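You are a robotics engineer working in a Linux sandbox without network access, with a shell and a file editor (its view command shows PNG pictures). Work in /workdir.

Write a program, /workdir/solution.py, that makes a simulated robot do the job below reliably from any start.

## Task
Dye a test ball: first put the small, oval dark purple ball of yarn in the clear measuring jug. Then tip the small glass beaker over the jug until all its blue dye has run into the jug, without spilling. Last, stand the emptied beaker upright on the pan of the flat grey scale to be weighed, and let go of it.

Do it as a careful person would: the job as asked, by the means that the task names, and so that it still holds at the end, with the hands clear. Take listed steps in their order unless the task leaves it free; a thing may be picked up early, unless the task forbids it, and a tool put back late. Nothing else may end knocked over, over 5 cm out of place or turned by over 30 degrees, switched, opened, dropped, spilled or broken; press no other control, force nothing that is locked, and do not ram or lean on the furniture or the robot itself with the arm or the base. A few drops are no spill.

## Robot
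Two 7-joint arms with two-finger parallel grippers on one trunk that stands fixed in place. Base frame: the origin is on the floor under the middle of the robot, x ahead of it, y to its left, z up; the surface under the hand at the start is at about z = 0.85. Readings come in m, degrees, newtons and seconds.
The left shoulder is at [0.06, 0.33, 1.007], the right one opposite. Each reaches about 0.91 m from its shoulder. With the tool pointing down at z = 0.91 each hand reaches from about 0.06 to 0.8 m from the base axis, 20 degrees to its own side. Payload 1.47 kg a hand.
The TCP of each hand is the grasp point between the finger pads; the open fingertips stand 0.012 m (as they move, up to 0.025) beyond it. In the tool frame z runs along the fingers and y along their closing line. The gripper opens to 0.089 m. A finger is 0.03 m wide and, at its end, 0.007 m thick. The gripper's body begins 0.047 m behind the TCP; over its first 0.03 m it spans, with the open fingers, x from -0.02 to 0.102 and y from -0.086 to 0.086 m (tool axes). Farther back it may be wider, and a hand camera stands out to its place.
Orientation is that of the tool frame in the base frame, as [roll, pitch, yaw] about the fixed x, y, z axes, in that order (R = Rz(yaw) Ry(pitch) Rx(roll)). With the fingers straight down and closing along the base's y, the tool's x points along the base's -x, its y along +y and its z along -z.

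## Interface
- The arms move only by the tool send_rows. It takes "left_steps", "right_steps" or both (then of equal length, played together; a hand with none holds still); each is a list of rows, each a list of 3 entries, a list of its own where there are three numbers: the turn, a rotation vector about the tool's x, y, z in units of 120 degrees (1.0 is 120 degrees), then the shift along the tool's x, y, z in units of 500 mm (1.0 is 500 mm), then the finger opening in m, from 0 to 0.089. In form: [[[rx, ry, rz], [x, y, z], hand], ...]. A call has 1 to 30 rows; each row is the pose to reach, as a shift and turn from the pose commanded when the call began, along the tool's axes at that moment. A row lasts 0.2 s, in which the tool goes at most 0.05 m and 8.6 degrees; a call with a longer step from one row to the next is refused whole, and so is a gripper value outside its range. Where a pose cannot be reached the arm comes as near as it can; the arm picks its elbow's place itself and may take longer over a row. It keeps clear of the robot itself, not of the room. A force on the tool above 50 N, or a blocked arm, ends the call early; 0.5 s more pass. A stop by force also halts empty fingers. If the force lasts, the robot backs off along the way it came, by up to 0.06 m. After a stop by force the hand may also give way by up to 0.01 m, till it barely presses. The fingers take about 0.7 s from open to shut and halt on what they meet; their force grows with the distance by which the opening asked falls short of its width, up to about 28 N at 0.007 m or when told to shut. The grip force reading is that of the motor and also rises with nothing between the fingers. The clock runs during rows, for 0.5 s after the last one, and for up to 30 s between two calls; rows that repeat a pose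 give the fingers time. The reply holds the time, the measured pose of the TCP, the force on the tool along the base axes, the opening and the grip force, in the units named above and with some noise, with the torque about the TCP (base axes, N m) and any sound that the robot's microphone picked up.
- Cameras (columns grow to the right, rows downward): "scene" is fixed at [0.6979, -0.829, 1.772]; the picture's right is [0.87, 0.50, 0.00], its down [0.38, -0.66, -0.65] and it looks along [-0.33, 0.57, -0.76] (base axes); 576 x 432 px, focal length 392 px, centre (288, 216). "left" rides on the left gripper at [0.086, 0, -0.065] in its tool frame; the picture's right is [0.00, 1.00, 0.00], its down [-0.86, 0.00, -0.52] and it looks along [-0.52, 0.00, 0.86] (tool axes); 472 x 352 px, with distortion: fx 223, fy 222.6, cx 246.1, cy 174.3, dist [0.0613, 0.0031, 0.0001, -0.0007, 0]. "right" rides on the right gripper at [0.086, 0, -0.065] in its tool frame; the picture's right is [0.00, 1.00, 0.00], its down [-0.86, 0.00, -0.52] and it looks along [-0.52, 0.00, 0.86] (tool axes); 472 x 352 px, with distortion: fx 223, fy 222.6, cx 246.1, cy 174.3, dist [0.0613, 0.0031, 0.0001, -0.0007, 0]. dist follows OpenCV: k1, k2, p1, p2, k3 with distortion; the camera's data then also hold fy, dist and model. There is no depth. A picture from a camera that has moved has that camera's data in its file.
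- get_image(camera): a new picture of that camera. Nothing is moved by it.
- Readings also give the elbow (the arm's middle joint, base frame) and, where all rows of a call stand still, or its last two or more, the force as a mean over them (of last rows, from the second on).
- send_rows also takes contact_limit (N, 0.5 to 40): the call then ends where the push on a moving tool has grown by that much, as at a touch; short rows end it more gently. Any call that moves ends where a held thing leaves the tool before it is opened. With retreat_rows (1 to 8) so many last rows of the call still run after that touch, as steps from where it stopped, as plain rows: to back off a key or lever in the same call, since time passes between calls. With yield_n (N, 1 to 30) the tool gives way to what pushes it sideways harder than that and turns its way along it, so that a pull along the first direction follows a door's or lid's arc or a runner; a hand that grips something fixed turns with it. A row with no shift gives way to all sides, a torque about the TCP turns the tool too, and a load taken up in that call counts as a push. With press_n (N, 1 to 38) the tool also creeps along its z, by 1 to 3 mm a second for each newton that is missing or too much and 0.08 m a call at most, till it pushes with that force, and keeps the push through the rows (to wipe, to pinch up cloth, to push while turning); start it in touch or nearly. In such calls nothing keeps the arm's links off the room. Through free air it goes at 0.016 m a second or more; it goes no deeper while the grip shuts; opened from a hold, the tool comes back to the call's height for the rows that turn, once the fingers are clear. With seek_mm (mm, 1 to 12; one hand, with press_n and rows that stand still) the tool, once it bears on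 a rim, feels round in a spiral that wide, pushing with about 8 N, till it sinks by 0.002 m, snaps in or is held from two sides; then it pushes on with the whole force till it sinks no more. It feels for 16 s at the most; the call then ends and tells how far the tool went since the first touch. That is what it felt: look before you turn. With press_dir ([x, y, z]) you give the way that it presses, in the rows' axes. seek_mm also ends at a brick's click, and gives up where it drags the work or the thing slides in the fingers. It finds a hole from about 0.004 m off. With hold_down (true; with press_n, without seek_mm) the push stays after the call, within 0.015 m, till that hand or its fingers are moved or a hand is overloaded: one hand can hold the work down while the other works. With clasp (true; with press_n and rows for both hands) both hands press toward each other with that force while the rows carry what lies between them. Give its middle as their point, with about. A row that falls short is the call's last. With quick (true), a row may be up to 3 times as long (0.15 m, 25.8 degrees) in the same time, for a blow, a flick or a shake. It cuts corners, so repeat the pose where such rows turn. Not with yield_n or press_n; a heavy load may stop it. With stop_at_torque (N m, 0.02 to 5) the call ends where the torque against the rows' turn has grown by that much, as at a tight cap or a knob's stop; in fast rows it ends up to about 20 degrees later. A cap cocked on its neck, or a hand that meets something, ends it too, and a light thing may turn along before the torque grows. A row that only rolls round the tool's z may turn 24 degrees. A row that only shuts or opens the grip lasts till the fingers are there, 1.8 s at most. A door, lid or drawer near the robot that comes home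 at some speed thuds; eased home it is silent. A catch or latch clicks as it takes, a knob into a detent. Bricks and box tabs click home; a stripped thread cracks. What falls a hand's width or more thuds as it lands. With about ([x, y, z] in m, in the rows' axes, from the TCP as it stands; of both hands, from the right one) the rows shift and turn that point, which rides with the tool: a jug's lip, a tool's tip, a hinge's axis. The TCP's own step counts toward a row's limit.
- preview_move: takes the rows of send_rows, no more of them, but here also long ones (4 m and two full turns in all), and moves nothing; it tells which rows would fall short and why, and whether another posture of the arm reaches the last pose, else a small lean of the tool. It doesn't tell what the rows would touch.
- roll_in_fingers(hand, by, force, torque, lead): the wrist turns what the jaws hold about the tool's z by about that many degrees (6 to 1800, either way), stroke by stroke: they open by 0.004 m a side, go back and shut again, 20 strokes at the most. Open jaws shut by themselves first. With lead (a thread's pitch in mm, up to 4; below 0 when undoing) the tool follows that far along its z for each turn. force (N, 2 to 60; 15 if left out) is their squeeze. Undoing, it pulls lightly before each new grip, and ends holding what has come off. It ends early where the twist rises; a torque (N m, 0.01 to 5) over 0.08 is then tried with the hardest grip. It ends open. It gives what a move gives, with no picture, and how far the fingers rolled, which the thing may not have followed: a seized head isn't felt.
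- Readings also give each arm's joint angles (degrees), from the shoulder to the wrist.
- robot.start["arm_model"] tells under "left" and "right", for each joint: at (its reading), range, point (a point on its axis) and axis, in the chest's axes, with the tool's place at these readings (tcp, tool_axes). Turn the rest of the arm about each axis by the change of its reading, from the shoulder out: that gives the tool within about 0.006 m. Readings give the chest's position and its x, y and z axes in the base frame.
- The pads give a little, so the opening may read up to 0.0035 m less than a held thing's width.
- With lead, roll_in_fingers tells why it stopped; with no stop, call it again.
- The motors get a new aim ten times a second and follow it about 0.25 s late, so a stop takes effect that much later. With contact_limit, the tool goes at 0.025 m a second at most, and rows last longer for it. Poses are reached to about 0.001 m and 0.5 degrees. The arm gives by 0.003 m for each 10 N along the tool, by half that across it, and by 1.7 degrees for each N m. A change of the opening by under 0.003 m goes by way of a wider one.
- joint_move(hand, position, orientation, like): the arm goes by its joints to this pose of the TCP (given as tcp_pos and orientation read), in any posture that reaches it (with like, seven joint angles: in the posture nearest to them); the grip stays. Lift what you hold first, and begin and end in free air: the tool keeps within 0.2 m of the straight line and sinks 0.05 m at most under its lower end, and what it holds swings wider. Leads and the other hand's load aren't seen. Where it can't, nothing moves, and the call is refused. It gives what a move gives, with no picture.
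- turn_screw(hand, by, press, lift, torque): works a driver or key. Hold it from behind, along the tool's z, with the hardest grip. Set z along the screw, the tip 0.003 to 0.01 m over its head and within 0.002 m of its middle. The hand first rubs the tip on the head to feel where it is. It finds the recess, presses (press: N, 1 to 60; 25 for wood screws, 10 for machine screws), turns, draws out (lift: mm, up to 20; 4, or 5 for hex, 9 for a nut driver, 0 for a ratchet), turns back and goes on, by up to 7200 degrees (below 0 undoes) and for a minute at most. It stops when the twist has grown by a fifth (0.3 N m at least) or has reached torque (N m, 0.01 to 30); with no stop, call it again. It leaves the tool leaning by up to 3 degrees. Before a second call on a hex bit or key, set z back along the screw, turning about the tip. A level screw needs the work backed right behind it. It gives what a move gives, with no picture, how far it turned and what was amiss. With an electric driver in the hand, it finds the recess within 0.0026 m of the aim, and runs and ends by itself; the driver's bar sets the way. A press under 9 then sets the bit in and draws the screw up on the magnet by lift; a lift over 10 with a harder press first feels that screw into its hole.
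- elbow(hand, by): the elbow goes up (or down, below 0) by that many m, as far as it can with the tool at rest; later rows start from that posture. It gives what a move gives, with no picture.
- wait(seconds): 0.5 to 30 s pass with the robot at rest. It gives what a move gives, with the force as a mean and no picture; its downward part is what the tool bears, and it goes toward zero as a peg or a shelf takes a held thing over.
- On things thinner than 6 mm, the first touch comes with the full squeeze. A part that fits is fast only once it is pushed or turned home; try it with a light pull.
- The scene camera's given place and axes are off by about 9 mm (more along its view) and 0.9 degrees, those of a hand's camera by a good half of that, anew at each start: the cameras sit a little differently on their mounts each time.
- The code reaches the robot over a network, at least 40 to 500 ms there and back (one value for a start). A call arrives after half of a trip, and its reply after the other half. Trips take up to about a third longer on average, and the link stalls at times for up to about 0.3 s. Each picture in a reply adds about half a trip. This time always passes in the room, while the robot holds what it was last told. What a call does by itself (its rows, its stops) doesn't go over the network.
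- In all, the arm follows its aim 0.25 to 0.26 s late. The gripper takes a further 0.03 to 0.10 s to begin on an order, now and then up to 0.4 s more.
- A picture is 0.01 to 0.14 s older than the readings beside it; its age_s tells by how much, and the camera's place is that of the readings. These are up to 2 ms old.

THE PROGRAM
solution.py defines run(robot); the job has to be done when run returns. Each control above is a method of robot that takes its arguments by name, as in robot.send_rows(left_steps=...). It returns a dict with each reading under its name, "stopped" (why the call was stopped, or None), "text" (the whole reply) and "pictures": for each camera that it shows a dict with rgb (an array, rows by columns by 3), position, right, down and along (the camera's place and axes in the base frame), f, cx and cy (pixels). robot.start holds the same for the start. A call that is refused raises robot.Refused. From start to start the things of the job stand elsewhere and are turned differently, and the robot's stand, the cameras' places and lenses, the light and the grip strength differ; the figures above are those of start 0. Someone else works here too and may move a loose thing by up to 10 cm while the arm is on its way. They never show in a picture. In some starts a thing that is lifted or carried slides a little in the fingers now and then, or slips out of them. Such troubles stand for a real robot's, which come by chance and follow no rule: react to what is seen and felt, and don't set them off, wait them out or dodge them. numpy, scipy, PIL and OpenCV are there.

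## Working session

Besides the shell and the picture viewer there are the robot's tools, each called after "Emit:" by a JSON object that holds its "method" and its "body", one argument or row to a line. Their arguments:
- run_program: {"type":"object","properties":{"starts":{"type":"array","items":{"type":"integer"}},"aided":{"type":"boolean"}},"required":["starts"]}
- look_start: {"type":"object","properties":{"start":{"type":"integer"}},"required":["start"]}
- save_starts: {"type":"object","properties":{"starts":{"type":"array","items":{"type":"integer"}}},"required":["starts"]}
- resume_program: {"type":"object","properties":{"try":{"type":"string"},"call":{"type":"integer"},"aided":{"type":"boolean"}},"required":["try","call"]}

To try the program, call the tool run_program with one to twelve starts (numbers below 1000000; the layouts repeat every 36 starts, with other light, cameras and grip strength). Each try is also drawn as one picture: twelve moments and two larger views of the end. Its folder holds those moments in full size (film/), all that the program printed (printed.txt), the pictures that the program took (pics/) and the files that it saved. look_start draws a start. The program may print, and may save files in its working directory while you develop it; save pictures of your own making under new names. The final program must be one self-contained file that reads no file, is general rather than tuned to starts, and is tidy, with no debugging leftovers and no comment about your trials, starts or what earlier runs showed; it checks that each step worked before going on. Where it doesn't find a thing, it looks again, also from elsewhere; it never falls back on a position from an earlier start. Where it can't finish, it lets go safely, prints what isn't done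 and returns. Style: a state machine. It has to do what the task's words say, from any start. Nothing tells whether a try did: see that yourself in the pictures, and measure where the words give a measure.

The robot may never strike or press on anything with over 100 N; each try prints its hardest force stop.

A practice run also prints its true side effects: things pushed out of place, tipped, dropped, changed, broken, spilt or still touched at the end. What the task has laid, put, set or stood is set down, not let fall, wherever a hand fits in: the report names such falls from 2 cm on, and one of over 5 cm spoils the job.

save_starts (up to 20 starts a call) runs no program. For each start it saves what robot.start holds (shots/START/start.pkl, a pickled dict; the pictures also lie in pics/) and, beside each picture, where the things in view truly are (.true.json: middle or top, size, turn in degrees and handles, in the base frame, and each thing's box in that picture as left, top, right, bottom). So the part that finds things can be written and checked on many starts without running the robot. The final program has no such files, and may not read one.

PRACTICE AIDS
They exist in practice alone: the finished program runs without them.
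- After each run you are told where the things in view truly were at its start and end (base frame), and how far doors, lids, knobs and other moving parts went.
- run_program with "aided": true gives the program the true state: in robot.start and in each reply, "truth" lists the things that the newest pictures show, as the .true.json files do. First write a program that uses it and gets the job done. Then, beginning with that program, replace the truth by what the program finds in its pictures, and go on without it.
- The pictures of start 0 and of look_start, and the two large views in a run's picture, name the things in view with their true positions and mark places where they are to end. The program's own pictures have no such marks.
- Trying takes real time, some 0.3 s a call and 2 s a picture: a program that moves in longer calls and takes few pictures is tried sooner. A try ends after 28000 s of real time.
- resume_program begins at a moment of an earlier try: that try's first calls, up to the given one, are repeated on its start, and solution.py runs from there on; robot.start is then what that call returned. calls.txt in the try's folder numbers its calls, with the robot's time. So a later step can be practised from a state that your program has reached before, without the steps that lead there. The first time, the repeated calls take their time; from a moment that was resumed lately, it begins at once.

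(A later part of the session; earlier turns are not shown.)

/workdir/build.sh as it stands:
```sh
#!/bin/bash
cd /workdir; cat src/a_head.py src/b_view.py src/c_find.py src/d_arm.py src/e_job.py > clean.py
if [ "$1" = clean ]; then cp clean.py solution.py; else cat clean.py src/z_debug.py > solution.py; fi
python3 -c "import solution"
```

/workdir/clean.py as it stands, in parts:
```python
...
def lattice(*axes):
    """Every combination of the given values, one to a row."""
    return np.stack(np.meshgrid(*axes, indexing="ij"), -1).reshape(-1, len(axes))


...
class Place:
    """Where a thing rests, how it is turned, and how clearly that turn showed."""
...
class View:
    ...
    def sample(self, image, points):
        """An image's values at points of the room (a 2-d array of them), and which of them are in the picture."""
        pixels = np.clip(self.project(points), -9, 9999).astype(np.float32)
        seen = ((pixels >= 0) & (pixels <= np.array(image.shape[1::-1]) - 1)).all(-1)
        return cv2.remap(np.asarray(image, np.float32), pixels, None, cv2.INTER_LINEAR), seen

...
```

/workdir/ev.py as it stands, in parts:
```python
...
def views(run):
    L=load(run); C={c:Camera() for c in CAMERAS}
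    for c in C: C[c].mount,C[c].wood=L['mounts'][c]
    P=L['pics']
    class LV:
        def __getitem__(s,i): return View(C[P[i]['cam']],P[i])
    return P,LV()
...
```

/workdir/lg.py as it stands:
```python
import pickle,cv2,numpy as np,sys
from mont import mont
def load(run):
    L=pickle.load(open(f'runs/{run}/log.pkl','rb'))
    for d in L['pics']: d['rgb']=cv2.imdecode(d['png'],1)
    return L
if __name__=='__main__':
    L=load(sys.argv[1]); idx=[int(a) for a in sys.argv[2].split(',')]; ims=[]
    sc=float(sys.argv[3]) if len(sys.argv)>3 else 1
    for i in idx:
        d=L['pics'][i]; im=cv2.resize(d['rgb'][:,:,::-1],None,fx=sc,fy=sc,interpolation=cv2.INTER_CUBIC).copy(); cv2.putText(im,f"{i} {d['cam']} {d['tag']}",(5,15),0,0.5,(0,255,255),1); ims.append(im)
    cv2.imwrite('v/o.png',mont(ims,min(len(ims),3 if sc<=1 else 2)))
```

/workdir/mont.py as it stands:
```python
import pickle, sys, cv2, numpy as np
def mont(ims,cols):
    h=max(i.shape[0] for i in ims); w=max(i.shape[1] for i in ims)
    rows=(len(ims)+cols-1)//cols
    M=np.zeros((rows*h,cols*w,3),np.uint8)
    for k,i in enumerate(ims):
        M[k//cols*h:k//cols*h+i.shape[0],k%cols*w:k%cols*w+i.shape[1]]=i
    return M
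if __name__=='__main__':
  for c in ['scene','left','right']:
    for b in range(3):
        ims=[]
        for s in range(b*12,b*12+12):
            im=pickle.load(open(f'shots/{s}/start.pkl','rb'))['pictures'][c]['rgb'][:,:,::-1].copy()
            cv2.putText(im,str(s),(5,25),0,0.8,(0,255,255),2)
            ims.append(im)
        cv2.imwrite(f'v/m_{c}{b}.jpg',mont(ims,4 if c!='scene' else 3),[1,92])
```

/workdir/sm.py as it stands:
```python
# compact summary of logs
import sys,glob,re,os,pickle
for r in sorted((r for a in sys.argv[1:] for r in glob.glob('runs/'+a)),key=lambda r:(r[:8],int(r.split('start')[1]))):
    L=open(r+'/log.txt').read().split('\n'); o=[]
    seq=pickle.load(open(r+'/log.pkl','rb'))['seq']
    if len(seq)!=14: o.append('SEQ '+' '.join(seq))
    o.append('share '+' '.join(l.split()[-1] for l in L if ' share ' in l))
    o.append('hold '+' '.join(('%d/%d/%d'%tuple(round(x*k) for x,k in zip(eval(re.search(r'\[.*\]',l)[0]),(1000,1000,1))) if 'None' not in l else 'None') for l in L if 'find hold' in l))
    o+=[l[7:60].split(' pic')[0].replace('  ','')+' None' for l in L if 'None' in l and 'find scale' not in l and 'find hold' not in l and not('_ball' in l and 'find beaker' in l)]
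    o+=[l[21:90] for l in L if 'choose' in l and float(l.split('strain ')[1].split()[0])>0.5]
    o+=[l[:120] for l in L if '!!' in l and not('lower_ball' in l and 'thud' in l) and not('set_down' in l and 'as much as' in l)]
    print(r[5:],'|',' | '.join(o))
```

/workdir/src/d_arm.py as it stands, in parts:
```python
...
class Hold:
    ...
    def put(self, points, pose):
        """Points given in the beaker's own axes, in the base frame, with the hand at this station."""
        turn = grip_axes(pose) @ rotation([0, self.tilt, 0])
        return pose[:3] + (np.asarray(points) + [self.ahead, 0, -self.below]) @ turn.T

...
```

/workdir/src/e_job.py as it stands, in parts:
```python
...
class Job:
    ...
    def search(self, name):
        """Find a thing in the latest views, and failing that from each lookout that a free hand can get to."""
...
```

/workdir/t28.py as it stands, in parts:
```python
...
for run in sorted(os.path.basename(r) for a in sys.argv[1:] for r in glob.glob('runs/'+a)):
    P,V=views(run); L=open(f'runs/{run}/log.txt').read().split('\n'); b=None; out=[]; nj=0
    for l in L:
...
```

Emit:
{"method": "run_program", "body": {
  "starts": [1012,1013,1014,1015,1016,1017,1018,1019,1020,1021,1022,1023]
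}}

```text
start 1012: the program ran to its end; ended at 179 s after 115 calls; force stops 0; side effects: none; picture: runs/020_start1012/film.png
truly, at the start (base frame, m): damson yarn ball middle [0.434, 0.23, 0.869], turned -90.0 degrees; measuring jug middle [0.298, 0.054, 0.922], turned 2.0 degrees; dye beaker middle [0.526, -0.21, 0.897], turned -129.0 degrees; yarn scale pan top [0.658, -0.449, 0.868], turned -86.0 degrees
truly, at the end (base frame, m): damson yarn ball middle [0.262, 0.044, 0.882], turned -151.0 degrees; measuring jug middle [0.298, 0.053, 0.922], turned 2.0 degrees; dye beaker middle [0.66, -0.45, 0.915], turned -170.0 degrees; yarn scale pan top [0.658, -0.449, 0.868], turned -86.0 degrees; yarn scale middle [0.64, -0.45, 0.859], turned -86.0 degrees; yarn scale tare button middle [0.558, -0.511, 0.869], slid to -0.0 (shut 0.0, open 0.002); lint roller drum middle [0.658, -0.599, 0.876], turned to -0.0 degrees (shut 0.0, open 360.0); lint roller middle [0.602, -0.599, 0.876], turned 0.0 degrees; stapler arm middle [0.761, -0.65, 0.891], turned to -0.0 degrees (shut 0.0, open 9.0); stapler middle [0.76, -0.65, 0.866], turned 10.0 degrees; bottle yarn ball middle [0.937, -0.463, 0.895], turned 30.0 degrees; heather yarn ball middle [0.937, -0.557, 0.895], turned 70.0 degrees; ball basket middle [0.98, -0.51, 0.915], turned -90.0 degrees; rust yarn cop middle [0.535, 0.475, 0.876], turned 83.0 degrees; moss yarn ball middle [0.844, -0.156, 0.879], turned -172.0 degrees; charcoal marl yarn cop middle [0.806, -0.11, 0.925], turned 80.0 degrees
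truly, parts that move: yarn scale tare button slides from 0 (shut) to 2 (open) mm: -0 at the start, -0 to -0 on the way, -0 at the end; lint roller drum turns from 0 (shut) to 360 (open) degrees: -0 at the start, -0 to -0 on the way, -0 at the end; stapler arm turns from 0 (shut) to 9 (open) degrees: -0 at the start, -0 to -0 on the way, -0 at the end
Done: the ball in the jug, the dye poured into the jug, the beaker standing on the scale

start 1013: the program ran to its end; ended at 160 s after 115 calls; force stops 0; side effects: none; picture: runs/020_start1013/film.png
truly, at the start (base frame, m): damson yarn ball middle [0.484, 0.28, 0.869], turned -90.0 degrees; measuring jug middle [0.358, 0.147, 0.922], turned 101.0 degrees; dye beaker middle [0.42, -0.356, 0.897], turned 44.0 degrees; yarn scale pan top [0.708, -0.399, 0.868], turned -86.0 degrees
truly, at the end (base frame, m): damson yarn ball middle [0.343, 0.121, 0.882], turned 36.0 degrees; measuring jug middle [0.358, 0.147, 0.922], turned 101.0 degrees; dye beaker middle [0.71, -0.4, 0.915], turned -11.0 degrees; yarn scale pan top [0.708, -0.399, 0.868], turned -86.0 degrees; yarn scale tare button middle [0.608, -0.461, 0.869], slid to -0.0 (shut 0.0, open 0.002); yarn scale middle [0.69, -0.4, 0.859], turned -86.0 degrees; lint roller middle [0.652, -0.549, 0.876], turned 0.0 degrees; lint roller drum middle [0.708, -0.549, 0.876], turned to -0.0 degrees (shut 0.0, open 360.0); stapler arm middle [0.811, -0.6, 0.891], turned to -0.0 degrees (shut 0.0, open 9.0); stapler middle [0.81, -0.6, 0.866], turned 10.0 degrees; bottle yarn ball middle [0.987, -0.413, 0.895], turned 30.0 degrees; rust yarn cop middle [0.585, 0.525, 0.876], turned 83.0 degrees; threaded madder yarn cop middle [0.75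, -0.79, 1.018], turned -90.0 degrees; heather yarn ball middle [0.987, -0.507, 0.895], turned 70.0 degrees; ball basket middle [1.03, -0.46, 0.915], turned -90.0 degrees; wad of wool waste middle [0.46, -0.715, 0.857], turned -90.0 degrees
truly, parts that move: lint roller drum turns from 0 (shut) to 360 (open) degrees: -0 at the start, -0 to -0 on the way, -0 at the end; yarn scale tare button slides from 0 (shut) to 2 (open) mm: -0 at the start, -0 to -0 on the way, -0 at the end; stapler arm turns from 0 (shut) to 9 (open) degrees: -0 at the start, -0 to -0 on the way, -0 at the end
Done: the ball in the jug, the dye poured into the jug, the beaker standing on the scale

start 1014: the program ran to its end; ended at 161 s after 115 calls; force stops 0; side effects: none; picture: runs/020_start1014/film.png
truly, at the start (base frame, m): damson yarn ball middle [0.383, 0.28, 0.869], turned -90.0 degrees; measuring jug middle [0.272, 0.102, 0.922], turned -86.0 degrees; dye beaker middle [0.209, -0.244, 0.897], turned 22.0 degrees; yarn scale pan top [0.608, -0.399, 0.868], turned -86.0 degrees
truly, at the end (base frame, m): damson yarn ball middle [0.261, 0.125, 0.882], turned 21.0 degrees; measuring jug middle [0.272, 0.102, 0.922], turned -86.0 degrees; dye beaker middle [0.605, -0.397, 0.915], turned -83.0 degrees; yarn scale pan top [0.608, -0.399, 0.868], turned -86.0 degrees; yarn scale middle [0.59, -0.4, 0.859], turned -86.0 degrees; yarn scale tare button middle [0.508, -0.461, 0.869], slid to -0.0 (shut 0.0, open 0.002); lint roller drum middle [0.608, -0.549, 0.876], turned to -0.0 degrees (shut 0.0, open 360.0); lint roller middle [0.552, -0.549, 0.876], turned 0.0 degrees; stapler arm middle [0.711, -0.6, 0.891], turned to -0.0 degrees (shut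 0.0, open 9.0); stapler middle [0.71, -0.6, 0.866], turned 10.0 degrees; bottle yarn ball middle [0.887, -0.413, 0.895], turned 30.0 degrees; heather yarn ball middle [0.887, -0.507, 0.895], turned 70.0 degrees; ball basket middle [0.93, -0.46, 0.915], turned -90.0 degrees; rust yarn cop middle [0.485, 0.525, 0.876], turned 83.0 degrees; moss yarn ball middle [0.794, -0.106, 0.879], turned -172.0 degrees; charcoal marl yarn cop middle [0.756, -0.06, 0.925], turned 80.0 degrees
truly, parts that move: yarn scale tare button slides from 0 (shut) to 2 (open) mm: -0 at the start, -0 to -0 on the way, -0 at the end; lint roller drum turns from 0 (shut) to 360 (open) degrees: -0 at the start, -0 to -0 on the way, -0 at the end; stapler arm turns from 0 (shut) to 9 (open) degrees: -0 at the start, -0 to -0 on the way, -0 at the end
Done: the ball in the jug, the dye poured into the jug, the beaker standing on the scale

start 1015: the program ran to its end; ended at 202 s after 114 calls; force stops 0; side effects: none; picture: runs/020_start1015/film.png
truly, at the start (base frame, m): damson yarn ball middle [0.383, 0.28, 0.869], turned -90.0 degrees; measuring jug middle [0.442, 0.119, 0.922], turned -95.0 degrees; dye beaker middle [0.264, 0.002, 0.897], turned 129.0 degrees; yarn scale pan top [0.608, -0.399, 0.868], turned -86.0 degrees
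truly, at the end (base frame, m): damson yarn ball middle [0.432, 0.14, 0.882], turned -140.0 degrees; measuring jug middle [0.442, 0.119, 0.922], turned -95.0 degrees; dye beaker middle [0.604, -0.398, 0.915], turned 18.0 degrees; yarn scale pan top [0.608, -0.399, 0.868], turned -86.0 degrees; yarn scale middle [0.59, -0.4, 0.859], turned -86.0 degrees; yarn scale tare button middle [0.508, -0.461, 0.869], slid to -0.0 (shut 0.0, open 0.002); lint roller drum middle [0.608, -0.549, 0.876], turned to -0.0 degrees (shut 0.0, open 360.0); lint roller middle [0.552, -0.549, 0.876], turned 0.0 degrees; stapler arm middle [0.711, -0.6, 0.891], turned to -0.0 degrees (shut 0.0, open 9.0); stapler middle [0.71, -0.6, 0.866], turned 10.0 degrees; bottle yarn ball middle [0.887, -0.413, 0.895], turned 30.0 degrees; heather yarn ball middle [0.887, -0.507, 0.895], turned 70.0 degrees; rust yarn cop middle [0.485, 0.525, 0.876], turned 83.0 degrees; threaded madder yarn cop middle [0.65, -0.79, 1.018], turned -90.0 degrees; ball basket middle [0.93, -0.46, 0.915], turned -90.0 degrees; moss yarn ball middle [0.794, -0.106, 0.879], turned -172.0 degrees
truly, parts that move: yarn scale tare button slides from 0 (shut) to 2 (open) mm: -0 at the start, -0 to -0 on the way, -0 at the end; lint roller drum turns from 0 (shut) to 360 (open) degrees: -0 at the start, -0 to -0 on the way, -0 at the end; stapler arm turns from 0 (shut) to 9 (open) degrees: -0 at the start, -0 to -0 on the way, -0 at the end
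Done: the ball in the jug, the dye poured into the jug, the beaker standing on the scale

start 1016: the program ran to its end; ended at 164 s after 114 calls; force stops 0; side effects: none; picture: runs/020_start1016/film.png
truly, at the start (base frame, m): damson yarn ball middle [0.434, 0.23, 0.869], turned -90.0 degrees; measuring jug middle [0.341, 0.015, 0.922], turned 19.0 degrees; dye beaker middle [0.353, -0.263, 0.897], turned 34.0 degrees; yarn scale pan top [0.658, -0.449, 0.868], turned -86.0 degrees
truly, at the end (base frame, m): damson yarn ball middle [0.318, 0.019, 0.882], turned -148.0 degrees; measuring jug middle [0.341, 0.015, 0.922], turned 19.0 degrees; dye beaker middle [0.659, -0.448, 0.915], turned -35.0 degrees; yarn scale middle [0.64, -0.45, 0.859], turned -86.0 degrees; yarn scale tare button middle [0.558, -0.511, 0.869], slid to -0.0 (shut 0.0, open 0.002); lint roller drum middle [0.658, -0.599, 0.876], turned to -0.0 degrees (shut 0.0, open 360.0); lint roller middle [0.602, -0.599, 0.876], turned 0.0 degrees; stapler arm middle [0.761, -0.65, 0.891], turned to -0.0 degrees (shut 0.0, open 9.0); stapler middle [0.76, -0.65, 0.866], turned 10.0 degrees; bottle yarn ball middle [0.937, -0.463, 0.895], turned 30.0 degrees; heather yarn ball middle [0.937, -0.557, 0.895], turned 70.0 degrees; threaded madder yarn cop middle [0.7, -0.84, 1.018], turned -90.0 degrees; ball basket middle [0.98, -0.51, 0.915], turned -90.0 degrees; moss yarn ball middle [0.844, -0.156, 0.879], turned -172.0 degrees; charcoal marl yarn cop middle [0.806, -0.11, 0.925], turned 80.0 degrees; madder yarn ball middle [1.023, -0.416, 0.895], turned -90.0 degrees
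truly, parts that move: yarn scale tare button slides from 0 (shut) to 2 (open) mm: -0 at the start, -0 to -0 on the way, -0 at the end; lint roller drum turns from 0 (shut) to 360 (open) degrees: -0 at the start, -0 to -0 on the way, -0 at the end; stapler arm turns from 0 (shut) to 9 (open) degrees: -0 at the start, -0 to -0 on the way, -0 at the end
Done: the ball in the jug, the dye poured into the jug, the beaker standing on the scale

start 1017: the program ran to its end; ended at 154 s after 114 calls; force stops 0; side effects: none; picture: runs/020_start1017/film.png
truly, at the start (base frame, m): damson yarn ball middle [0.433, 0.28, 0.869], turned -90.0 degrees; measuring jug middle [0.468, -0.03, 0.922], turned -93.0 degrees; dye beaker middle [0.285, -0.055, 0.897], turned 98.0 degrees; yarn scale pan top [0.658, -0.399, 0.868], turned -86.0 degrees
truly, at the end (base frame, m): damson yarn ball middle [0.46, -0.008, 0.882], turned -119.0 degrees; measuring jug middle [0.468, -0.03, 0.922], turned -93.0 degrees; dye beaker middle [0.659, -0.395, 0.915], turned 26.0 degrees; yarn scale pan top [0.658, -0.399, 0.868], turned -86.0 degrees; yarn scale middle [0.64, -0.4, 0.859], turned -86.0 degrees; yarn scale tare button middle [0.558, -0.461, 0.869], slid to -0.0 (shut 0.0, open 0.002); lint roller drum middle [0.658, -0.549, 0.876], turned to -0.0 degrees (shut 0.0, open 360.0); lint roller middle [0.602, -0.549, 0.876], turned 0.0 degrees; stapler arm middle [0.761, -0.6, 0.891], turned to -0.0 degrees (shut 0.0, open 9.0); stapler middle [0.76, -0.6, 0.866], turned 10.0 degrees; bottle yarn ball middle [0.937, -0.413, 0.895], turned 30.0 degrees; heather yarn ball middle [0.937, -0.507, 0.895], turned 70.0 degrees; ball basket middle [0.98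, -0.46, 0.915], turned -90.0 degrees; threaded madder yarn cop middle [0.7, -0.79, 1.018], turned -90.0 degrees; moss yarn ball middle [0.844, -0.106, 0.879], turned -172.0 degrees; rust yarn cop middle [0.535, 0.525, 0.876], turned 83.0 degrees
truly, parts that move: yarn scale tare button slides from 0 (shut) to 2 (open) mm: -0 at the start, -0 to -0 on the way, -0 at the end; lint roller drum turns from 0 (shut) to 360 (open) degrees: -0 at the start, -0 to -0 on the way, -0 at the end; stapler arm turns from 0 (shut) to 9 (open) degrees: -0 at the start, -0 to -0 on the way, -0 at the end
Done: the ball in the jug, the dye poured into the jug, the beaker standing on the scale

start 1018: the program ran to its end; ended at 159 s after 114 calls; force stops 0; side effects: none; picture: runs/020_start1018/film.png
truly, at the start (base frame, m): damson yarn ball middle [0.384, 0.33, 0.869], turned -90.0 degrees; measuring jug middle [0.283, 0.102, 0.922], turned -112.0 degrees; dye beaker middle [0.388, -0.134, 0.897], turned -111.0 degrees; yarn scale pan top [0.608, -0.349, 0.868], turned -86.0 degrees; navy yarn ball middle [0.556, 0.076, 0.873], turned -173.0 degrees
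truly, at the end (base frame, m): damson yarn ball middle [0.265, 0.117, 0.882], turned 0.0 degrees; measuring jug middle [0.283, 0.102, 0.922], turned -112.0 degrees; dye beaker middle [0.612, -0.352, 0.915], turned -173.0 degrees; yarn scale pan top [0.608, -0.349, 0.868], turned -86.0 degrees; yarn scale middle [0.59, -0.35, 0.859], turned -86.0 degrees; yarn scale tare button middle [0.508, -0.411, 0.869], slid to -0.0 (shut 0.0, open 0.002); lint roller drum middle [0.608, -0.499, 0.876], turned to -0.0 degrees (shut 0.0, open 360.0); lint roller middle [0.552, -0.499, 0.876], turned 0.0 degrees; stapler arm middle [0.711, -0.55, 0.891], turned to -0.0 degrees (shut 0.0, open 9.0); stapler middle [0.71, -0.55, 0.866], turned 10.0 degrees; bottle yarn ball middle [0.887, -0.363, 0.895], turned 30.0 degrees; heather yarn ball middle [0.887, -0.457, 0.895], turned 70.0 degrees; ball basket middle [0.93, -0.41, 0.915], turned -90.0 degrees; rust yarn cop middle [0.485, 0.575, 0.876], turned 83.0 degrees; moss yarn ball middle [0.794, -0.056, 0.879], turned -172.0 degrees; gorse yarn ball middle [0.973, -0.41, 0.895], turned -50.0 degrees
truly, parts that move: yarn scale tare button slides from 0 (shut) to 2 (open) mm: -0 at the start, -0 to -0 on the way, -0 at the end; lint roller drum turns from 0 (shut) to 360 (open) degrees: -0 at the start, -0 to -0 on the way, -0 at the end; stapler arm turns from 0 (shut) to 9 (open) degrees: -0 at the start, -0 to -0 on the way, -0 at the end
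Done: the ball in the jug, the dye poured into the jug, the beaker standing on the scale

start 1019: the program ran to its end; ended at 260 s after 192 calls; force stops 0; side effects: none; picture: runs/020_start1019/film.png
truly, at the start (base frame, m): damson yarn ball middle [0.434, 0.23, 0.869], turned -90.0 degrees; measuring jug middle [0.392, -0.001, 0.922], turned 52.0 degrees; dye beaker middle [0.485, -0.276, 0.897], turned -110.0 degrees; yarn scale pan top [0.658, -0.449, 0.868], turned -86.0 degrees; navy yarn ball middle [0.606, -0.024, 0.873], turned -173.0 degrees
truly, at the end (base frame, m): damson yarn ball middle [0.389, 0.011, 0.882], turned 76.0 degrees; measuring jug middle [0.392, -0.001, 0.922], turned 52.0 degrees; dye beaker middle [0.655, -0.448, 0.915], turned -166.0 degrees; yarn scale pan top [0.658, -0.449, 0.868], turned -86.0 degrees; yarn scale middle [0.64, -0.45, 0.859], turned -86.0 degrees; yarn scale tare button middle [0.558, -0.511, 0.869], slid to -0.0 (shut 0.0, open 0.002); lint roller drum middle [0.658, -0.599, 0.876], turned to -0.0 degrees (shut 0.0, open 360.0); lint roller middle [0.602, -0.599, 0.876], turned 0.0 degrees; stapler arm middle [0.761, -0.65, 0.891], turned to -0.0 degrees (shut 0.0, open 9.0); stapler middle [0.76, -0.65, 0.866], turned 10.0 degrees; bottle yarn ball middle [0.937, -0.463, 0.895], turned 30.0 degrees; heather yarn ball middle [0.937, -0.557, 0.895], turned 70.0 degrees; threaded madder yarn cop middle [0.7, -0.84, 1.018], turned -90.0 degrees; ball basket middle [0.98, -0.51, 0.915], turned -90.0 degrees; rust yarn cop middle [0.535, 0.475, 0.876], turned 83.0 degrees; moss yarn ball middle [0.844, -0.156, 0.879], turned -172.0 degrees
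truly, parts that move: yarn scale tare button slides from 0 (shut) to 2 (open) mm: -0 at the start, -0 to -0 on the way, -0 at the end; lint roller drum turns from 0 (shut) to 360 (open) degrees: -0 at the start, -0 to -0 on the way, -0 at the end; stapler arm turns from 0 (shut) to 9 (open) degrees: -0 at the start, -0 to -0 on the way, -0 at the end
Done: the ball in the jug, the dye poured into the jug, the beaker standing on the scale

start 1020: the program ran to its end; ended at 168 s after 114 calls; force stops 0; side effects: none; picture: runs/020_start1020/film.png
truly, at the start (base frame, m): damson yarn ball middle [0.484, 0.28, 0.869], turned -90.0 degrees; measuring jug middle [0.384, 0.041, 0.922], turned 55.0 degrees; dye beaker middle [0.598, -0.158, 0.897], turned -164.0 degrees; yarn scale pan top [0.708, -0.399, 0.868], turned -86.0 degrees
truly, at the end (base frame, m): damson yarn ball middle [0.352, 0.026, 0.882], turned 9.0 degrees; measuring jug middle [0.384, 0.041, 0.922], turned 55.0 degrees; dye beaker middle [0.702, -0.401, 0.915], turned 109.0 degrees; yarn scale pan top [0.708, -0.399, 0.868], turned -86.0 degrees; yarn scale tare button middle [0.608, -0.461, 0.869], slid to -0.0 (shut 0.0, open 0.002); yarn scale middle [0.69, -0.4, 0.859], turned -86.0 degrees; lint roller middle [0.652, -0.549, 0.876], turned 0.0 degrees; lint roller drum middle [0.708, -0.549, 0.876], turned to -0.0 degrees (shut 0.0, open 360.0); stapler arm middle [0.811, -0.6, 0.891], turned to -0.0 degrees (shut 0.0, open 9.0); stapler middle [0.81, -0.6, 0.866], turned 10.0 degrees; bottle yarn ball middle [0.987, -0.413, 0.895], turned 30.0 degrees; threaded madder yarn cop middle [0.75, -0.79, 1.018], turned -90.0 degrees; heather yarn ball middle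 [0.987, -0.507, 0.895], turned 70.0 degrees; ball basket middle [1.03, -0.46, 0.915], turned -90.0 degrees; wad of wool waste middle [0.46, -0.715, 0.857], turned -90.0 degrees; moss yarn ball middle [0.894, -0.106, 0.879], turned -172.0 degrees
truly, parts that move: yarn scale tare button slides from 0 (shut) to 2 (open) mm: -0 at the start, -0 to -0 on the way, -0 at the end; lint roller drum turns from 0 (shut) to 360 (open) degrees: -0 at the start, -0 to -0 on the way, -0 at the end; stapler arm turns from 0 (shut) to 9 (open) degrees: -0 at the start, -0 to -0 on the way, -0 at the end
Done: the ball in the jug, the dye poured into the jug, the beaker standing on the scale

start 1021: the program ran to its end; ended at 173 s after 114 calls; force stops 0; side effects: none; picture: runs/020_start1021/film.png
truly, at the start (base frame, m): damson yarn ball middle [0.433, 0.28, 0.869], turned -90.0 degrees; measuring jug middle [0.461, -0.085, 0.922], turned -92.0 degrees; dye beaker middle [0.295, -0.187, 0.897], turned 90.0 degrees; yarn scale pan top [0.658, -0.399, 0.868], turned -86.0 degrees; navy yarn ball middle [0.606, 0.026, 0.873], turned -173.0 degrees
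truly, at the end (base frame, m): damson yarn ball middle [0.45, -0.065, 0.882], turned -126.0 degrees; measuring jug middle [0.461, -0.085, 0.922], turned -92.0 degrees; dye beaker middle [0.656, -0.4, 0.915], turned 8.0 degrees; yarn scale pan top [0.658, -0.399, 0.868], turned -86.0 degrees; yarn scale middle [0.64, -0.4, 0.859], turned -86.0 degrees; yarn scale tare button middle [0.558, -0.461, 0.869], slid to -0.0 (shut 0.0, open 0.002); lint roller drum middle [0.658, -0.549, 0.876], turned to -0.0 degrees (shut 0.0, open 360.0); lint roller middle [0.602, -0.549, 0.876], turned 0.0 degrees; stapler arm middle [0.761, -0.6, 0.891], turned to -0.0 degrees (shut 0.0, open 9.0); stapler middle [0.76, -0.6, 0.866], turned 10.0 degrees; bottle yarn ball middle [0.937, -0.413, 0.895], turned 30.0 degrees; heather yarn ball middle [0.937, -0.507, 0.895], turned 70.0 degrees; threaded madder yarn cop middle [0.7, -0.79, 1.018], turned -90.0 degrees; ball basket middle [0.98, -0.46, 0.915], turned -90.0 degrees; moss yarn ball middle [0.844, -0.106, 0.879], turned -172.0 degrees; charcoal marl yarn cop middle [0.806, -0.06, 0.925], turned 80.0 degrees
truly, parts that move: yarn scale tare button slides from 0 (shut) to 2 (open) mm: -0 at the start, -0 to -0 on the way, -0 at the end; lint roller drum turns from 0 (shut) to 360 (open) degrees: -0 at the start, -0 to -0 on the way, -0 at the end; stapler arm turns from 0 (shut) to 9 (open) degrees: -0 at the start, -0 to -0 on the way, -0 at the end
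Done: the ball in the jug, the dye poured into the jug, the beaker standing on the scale

start 1022: the program ran to its end; ended at 180 s after 114 calls; force stops 0; side effects: none; picture: runs/020_start1022/film.png
truly, at the start (base frame, m): damson yarn ball middle [0.434, 0.28, 0.869], turned -90.0 degrees; measuring jug middle [0.438, 0.001, 0.922], turned -47.0 degrees; dye beaker middle [0.329, -0.193, 0.897], turned -177.0 degrees; yarn scale pan top [0.658, -0.399, 0.868], turned -86.0 degrees; navy yarn ball middle [0.606, 0.026, 0.873], turned -173.0 degrees
truly, at the end (base frame, m): damson yarn ball middle [0.435, 0.03, 0.882], turned 55.0 degrees; measuring jug middle [0.438, 0.001, 0.922], turned -47.0 degrees; dye beaker middle [0.661, -0.403, 0.915], turned 103.0 degrees; yarn scale pan top [0.658, -0.399, 0.868], turned -86.0 degrees; yarn scale middle [0.64, -0.4, 0.859], turned -86.0 degrees; yarn scale tare button middle [0.558, -0.461, 0.869], slid to -0.0 (shut 0.0, open 0.002); lint roller drum middle [0.658, -0.549, 0.876], turned to -0.0 degrees (shut 0.0, open 360.0); lint roller middle [0.602, -0.549, 0.876], turned 0.0 degrees; stapler arm middle [0.761, -0.6, 0.891], turned to -0.0 degrees (shut 0.0, open 9.0); stapler middle [0.76, -0.6, 0.866], turned 10.0 degrees; bottle yarn ball middle [0.937, -0.413, 0.895], turned 30.0 degrees; heather yarn ball middle [0.937, -0.507, 0.895], turned 70.0 degrees; ball basket middle [0.98, -0.46, 0.915], turned -90.0 degrees; rust yarn cop middle [0.535, 0.525, 0.876], turned 83.0 degrees; maroon yarn cop middle [0.699, 0.327, 0.873], turned -6.0 degrees; moss yarn ball middle [0.844, -0.106, 0.879], turned -172.0 degrees
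truly, parts that move: yarn scale tare button slides from 0 (shut) to 2 (open) mm: -0 at the start, -0 to -0 on the way, -0 at the end; lint roller drum turns from 0 (shut) to 360 (open) degrees: -0 at the start, -0 to -0 on the way, -0 at the end; stapler arm turns from 0 (shut) to 9 (open) degrees: -0 at the start, -0 to -0 on the way, -0 at the end
Done: the ball in the jug, the dye poured into the jug, the beaker standing on the scale

start 1023: the program ran to its end; ended at 167 s after 114 calls; force stops 0; side effects: none; picture: runs/020_start1023/film.png
truly, at the start (base frame, m): damson yarn ball middle [0.434, 0.28, 0.869], turned -90.0 degrees; measuring jug middle [0.4, 0.119, 0.922], turned 99.0 degrees; dye beaker middle [0.539, -0.2, 0.897], turned 71.0 degrees; yarn scale pan top [0.658, -0.399, 0.868], turned -86.0 degrees
truly, at the end (base frame, m): damson yarn ball middle [0.4, 0.125, 0.882], turned 80.0 degrees; measuring jug middle [0.4, 0.119, 0.922], turned 99.0 degrees; dye beaker middle [0.659, -0.402, 0.915], turned 48.0 degrees; yarn scale middle [0.64, -0.4, 0.859], turned -86.0 degrees; yarn scale tare button middle [0.558, -0.461, 0.869], slid to -0.0 (shut 0.0, open 0.002); lint roller drum middle [0.658, -0.549, 0.876], turned to -0.0 degrees (shut 0.0, open 360.0); lint roller middle [0.602, -0.549, 0.876], turned 0.0 degrees; stapler arm middle [0.761, -0.6, 0.891], turned to -0.0 degrees (shut 0.0, open 9.0); stapler middle [0.76, -0.6, 0.866], turned 10.0 degrees; bottle yarn ball middle [0.937, -0.413, 0.895], turned 30.0 degrees; heather yarn ball middle [0.937, -0.507, 0.895], turned 70.0 degrees; rust yarn cop middle [0.535, 0.525, 0.876], turned 83.0 degrees; ball basket middle [0.98, -0.46, 0.915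], turned -90.0 degrees; moss yarn ball middle [0.844, -0.106, 0.879], turned -172.0 degrees; charcoal marl yarn cop middle [0.806, -0.06, 0.925], turned 80.0 degrees; madder yarn ball middle [1.023, -0.366, 0.895], turned -90.0 degrees
truly, parts that move: yarn scale tare button slides from 0 (shut) to 2 (open) mm: -0 at the start, -0 to -0 on the way, -0 at the end; lint roller drum turns from 0 (shut) to 360 (open) degrees: -0 at the start, -0 to -0 on the way, -0 at the end; stapler arm turns from 0 (shut) to 9 (open) degrees: -0 at the start, -0 to -0 on the way, -0 at the end
Done: the ball in the jug, the dye poured into the jug, the beaker standing on the scale
```

```bash
cd /workdir; python3 sm.py '020*' | cut -c1-900
```

```text
020_start1012 | share 0.40 0.84 | hold 4/71/-1 1/71/-2 1/72/-2 2/71/-3 6/70/0 6/70/-1
020_start1013 | share 0.56 0.89 | hold 4/70/1 2/73/-1 2/73/-1 3/74/-10 4/80/-10 4/80/-10
020_start1014 | share 0.53 0.73 | hold 8/71/1 6/72/-1 5/73/-3 4/74/-4 -4/81/-7 -2/80/-5
020_start1015 | share 0.58 0.76 | hold 7/73/0 6/77/-4 6/78/-8 7/78/-8 11/78/-7 12/78/-7
020_start1016 | share 0.58 0.67 | hold 4/70/2 4/70/2 3/70/2 4/69/2 5/70/1 3/70/0
020_start1017 | share 0.43 0.59 | hold 5/72/-1 6/72/-1 7/72/-1 8/72/-2 8/70/0 6/71/-1
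020_start1018 | share 0.53 0.88 | hold 5/69/1 4/69/0 5/69/2 4/70/-1 5/70/0 5/70/-2
020_start1019 | SEQ survey reach_ball grasp_ball carry_ball lower_ball check_ball reach_beaker grasp_beaker carry_dye put_back reach_beaker grasp_beaker carry_dye put_back reach_beaker grasp_beaker carry_dye pour check_dye carry_beaker set_down check_beaker | share 0.56 0.63 | hold -4/114/-3 8/96/-1 4/70/2 4/70/3 4/70/1 6/73/2 0/77/-4 0/79/-6 |  110.3 put_back      !! stopped in row 9 (right hand): the force on the tool changed by as much as was asked; the comman |  116.0 put_back      !! stopped in row 3 (right hand): the force on the tool changed by as much as was asked; the comman |  164.7 put_back      !! stopped in row 16 (right hand): the force on the tool changed by as much as was asked; the comma
020_start1020 | share 0.57 0.84 | hold 7/72/1 7/72/-1 6/70/2 7/72/-6 8/71/-4 8/71/-4
020_start1021 | share 0.37 0.55 | hold 7/72/0 7/72/0 8/72/1 8/73/-1 10/72/0 8/72/-1
020_start1022 | share 0.55 0.66 | hold 2/71/-1 3/71/-1 4/73/-1 4/71/-3 5/71/0 4/70/1
020_start1023 | share 0.43 0.39 | hold 4/70/-2 2/70/-2 2/72/-2 3/72/-3 2/77/-5 2/77/-5
```

```bash
cd /workdir; cat > t30.py <<'E'
from ev import *
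import os,re
ims=[]
for run in sorted(os.path.basename(r) for a in sys.argv[1:] for r in glob.glob('runs/'+a)):
    P,V=views(run)
    i=[i for i,d in enumerate(P) if d['tag']=='check_beaker' and d['cam']=='right'][-1]
    l=[l for l in open(f'runs/{run}/log.txt') if 'find scale' in l and 'None' not in l][-1]; f,y,_=eval(re.search(r'\(.*\)',l)[0]); sc=Place(np.array(f),y)
    g=sc.put(lattice(np.linspace(0.10,-0.12,200),np.linspace(0.09,-0.09,165),[0.018])).reshape(200,165,3)
    im=np.ascontiguousarray(V[i].sample(V[i].rgb,g)[0][:,:,::-1].astype(np.uint8)); cv2.putText(im,run[9:],(3,12),0,0.4,(0,255,255)); ims.append(im)
cv2.imwrite('v/o.png',mont(ims,8))
E
python3 t30.py '019*' '020*'; ls runs/020_start1019 runs/020_start1019/film; ls runs/020_start1019/pics | tail -7
```

```text
runs/020_start1019:
calls.txt
film
film.png
log.pkl
log.txt
pics
printed.txt
solution.py

runs/020_start1019/film:
00_0s.png
01_31s.png
02_48s.png
03_72s.png
04_92s.png
05_112s.png
06_138s.png
07_158s.png
08_191s.png
09_232s.png
10_243s.png
11_260s.png
198_scene.png
207_left.json
207_left.png
208_right.json
208_right.png
209_scene.json
209_scene.png
```

View /workdir/v/o.png

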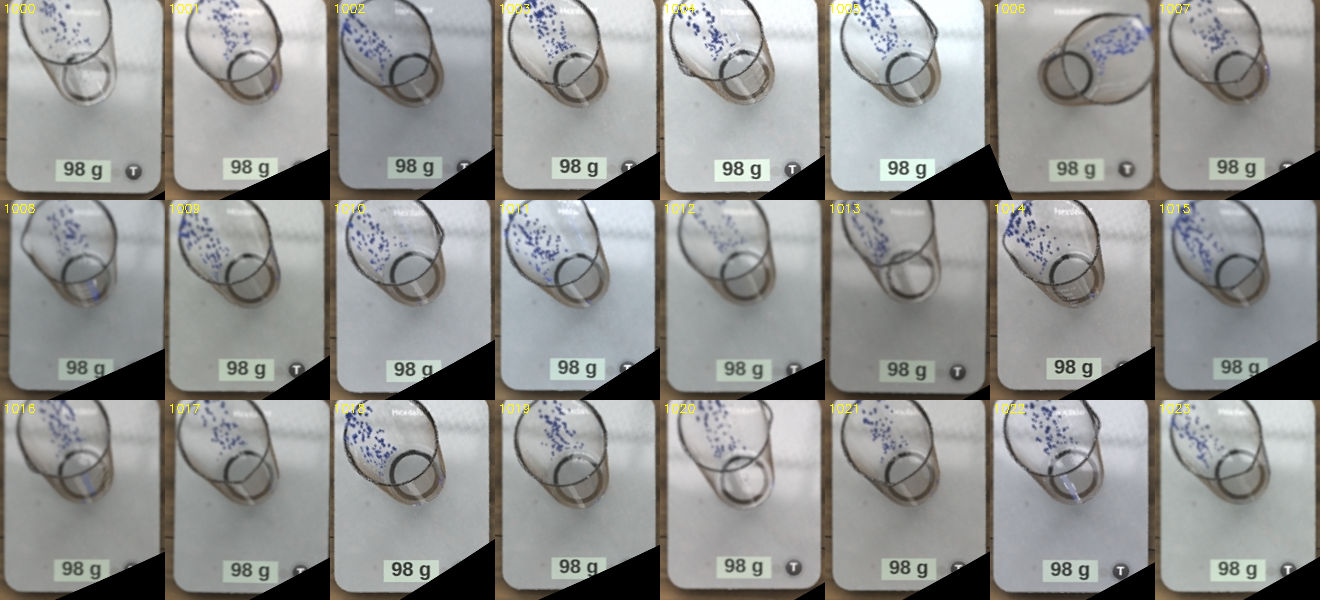

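View /workdir/runs/020_start1019/film.png

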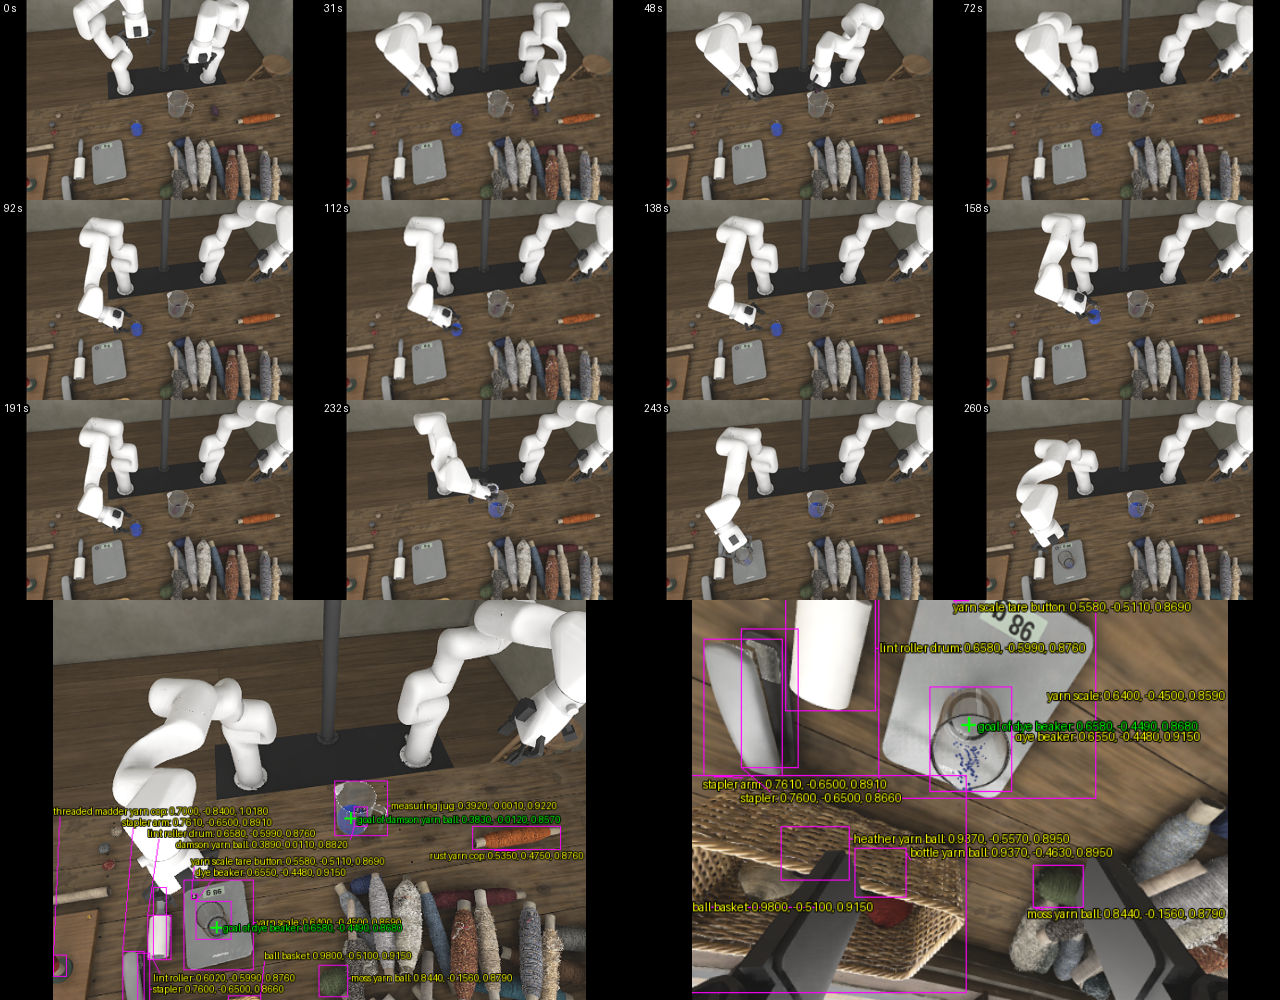

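```bash
cd /workdir; ./build.sh clean; tail -5 solution.py; grep -n "print(" solution.py; md5sum solution.py
```

```text
        return State.END


def run(robot):
    Job(robot).run()
805:                print(f"{state.value}: tried {MOST_VISITS} times")
810:                print(f"{state.value}: {trouble}")
816:        print("Not done: " + ", ".join(undone) if undone else "Done: " + ", ".join(steps))
c5d1d90d4a3a53ffdca56f8465aaa1b2  solution.py
```

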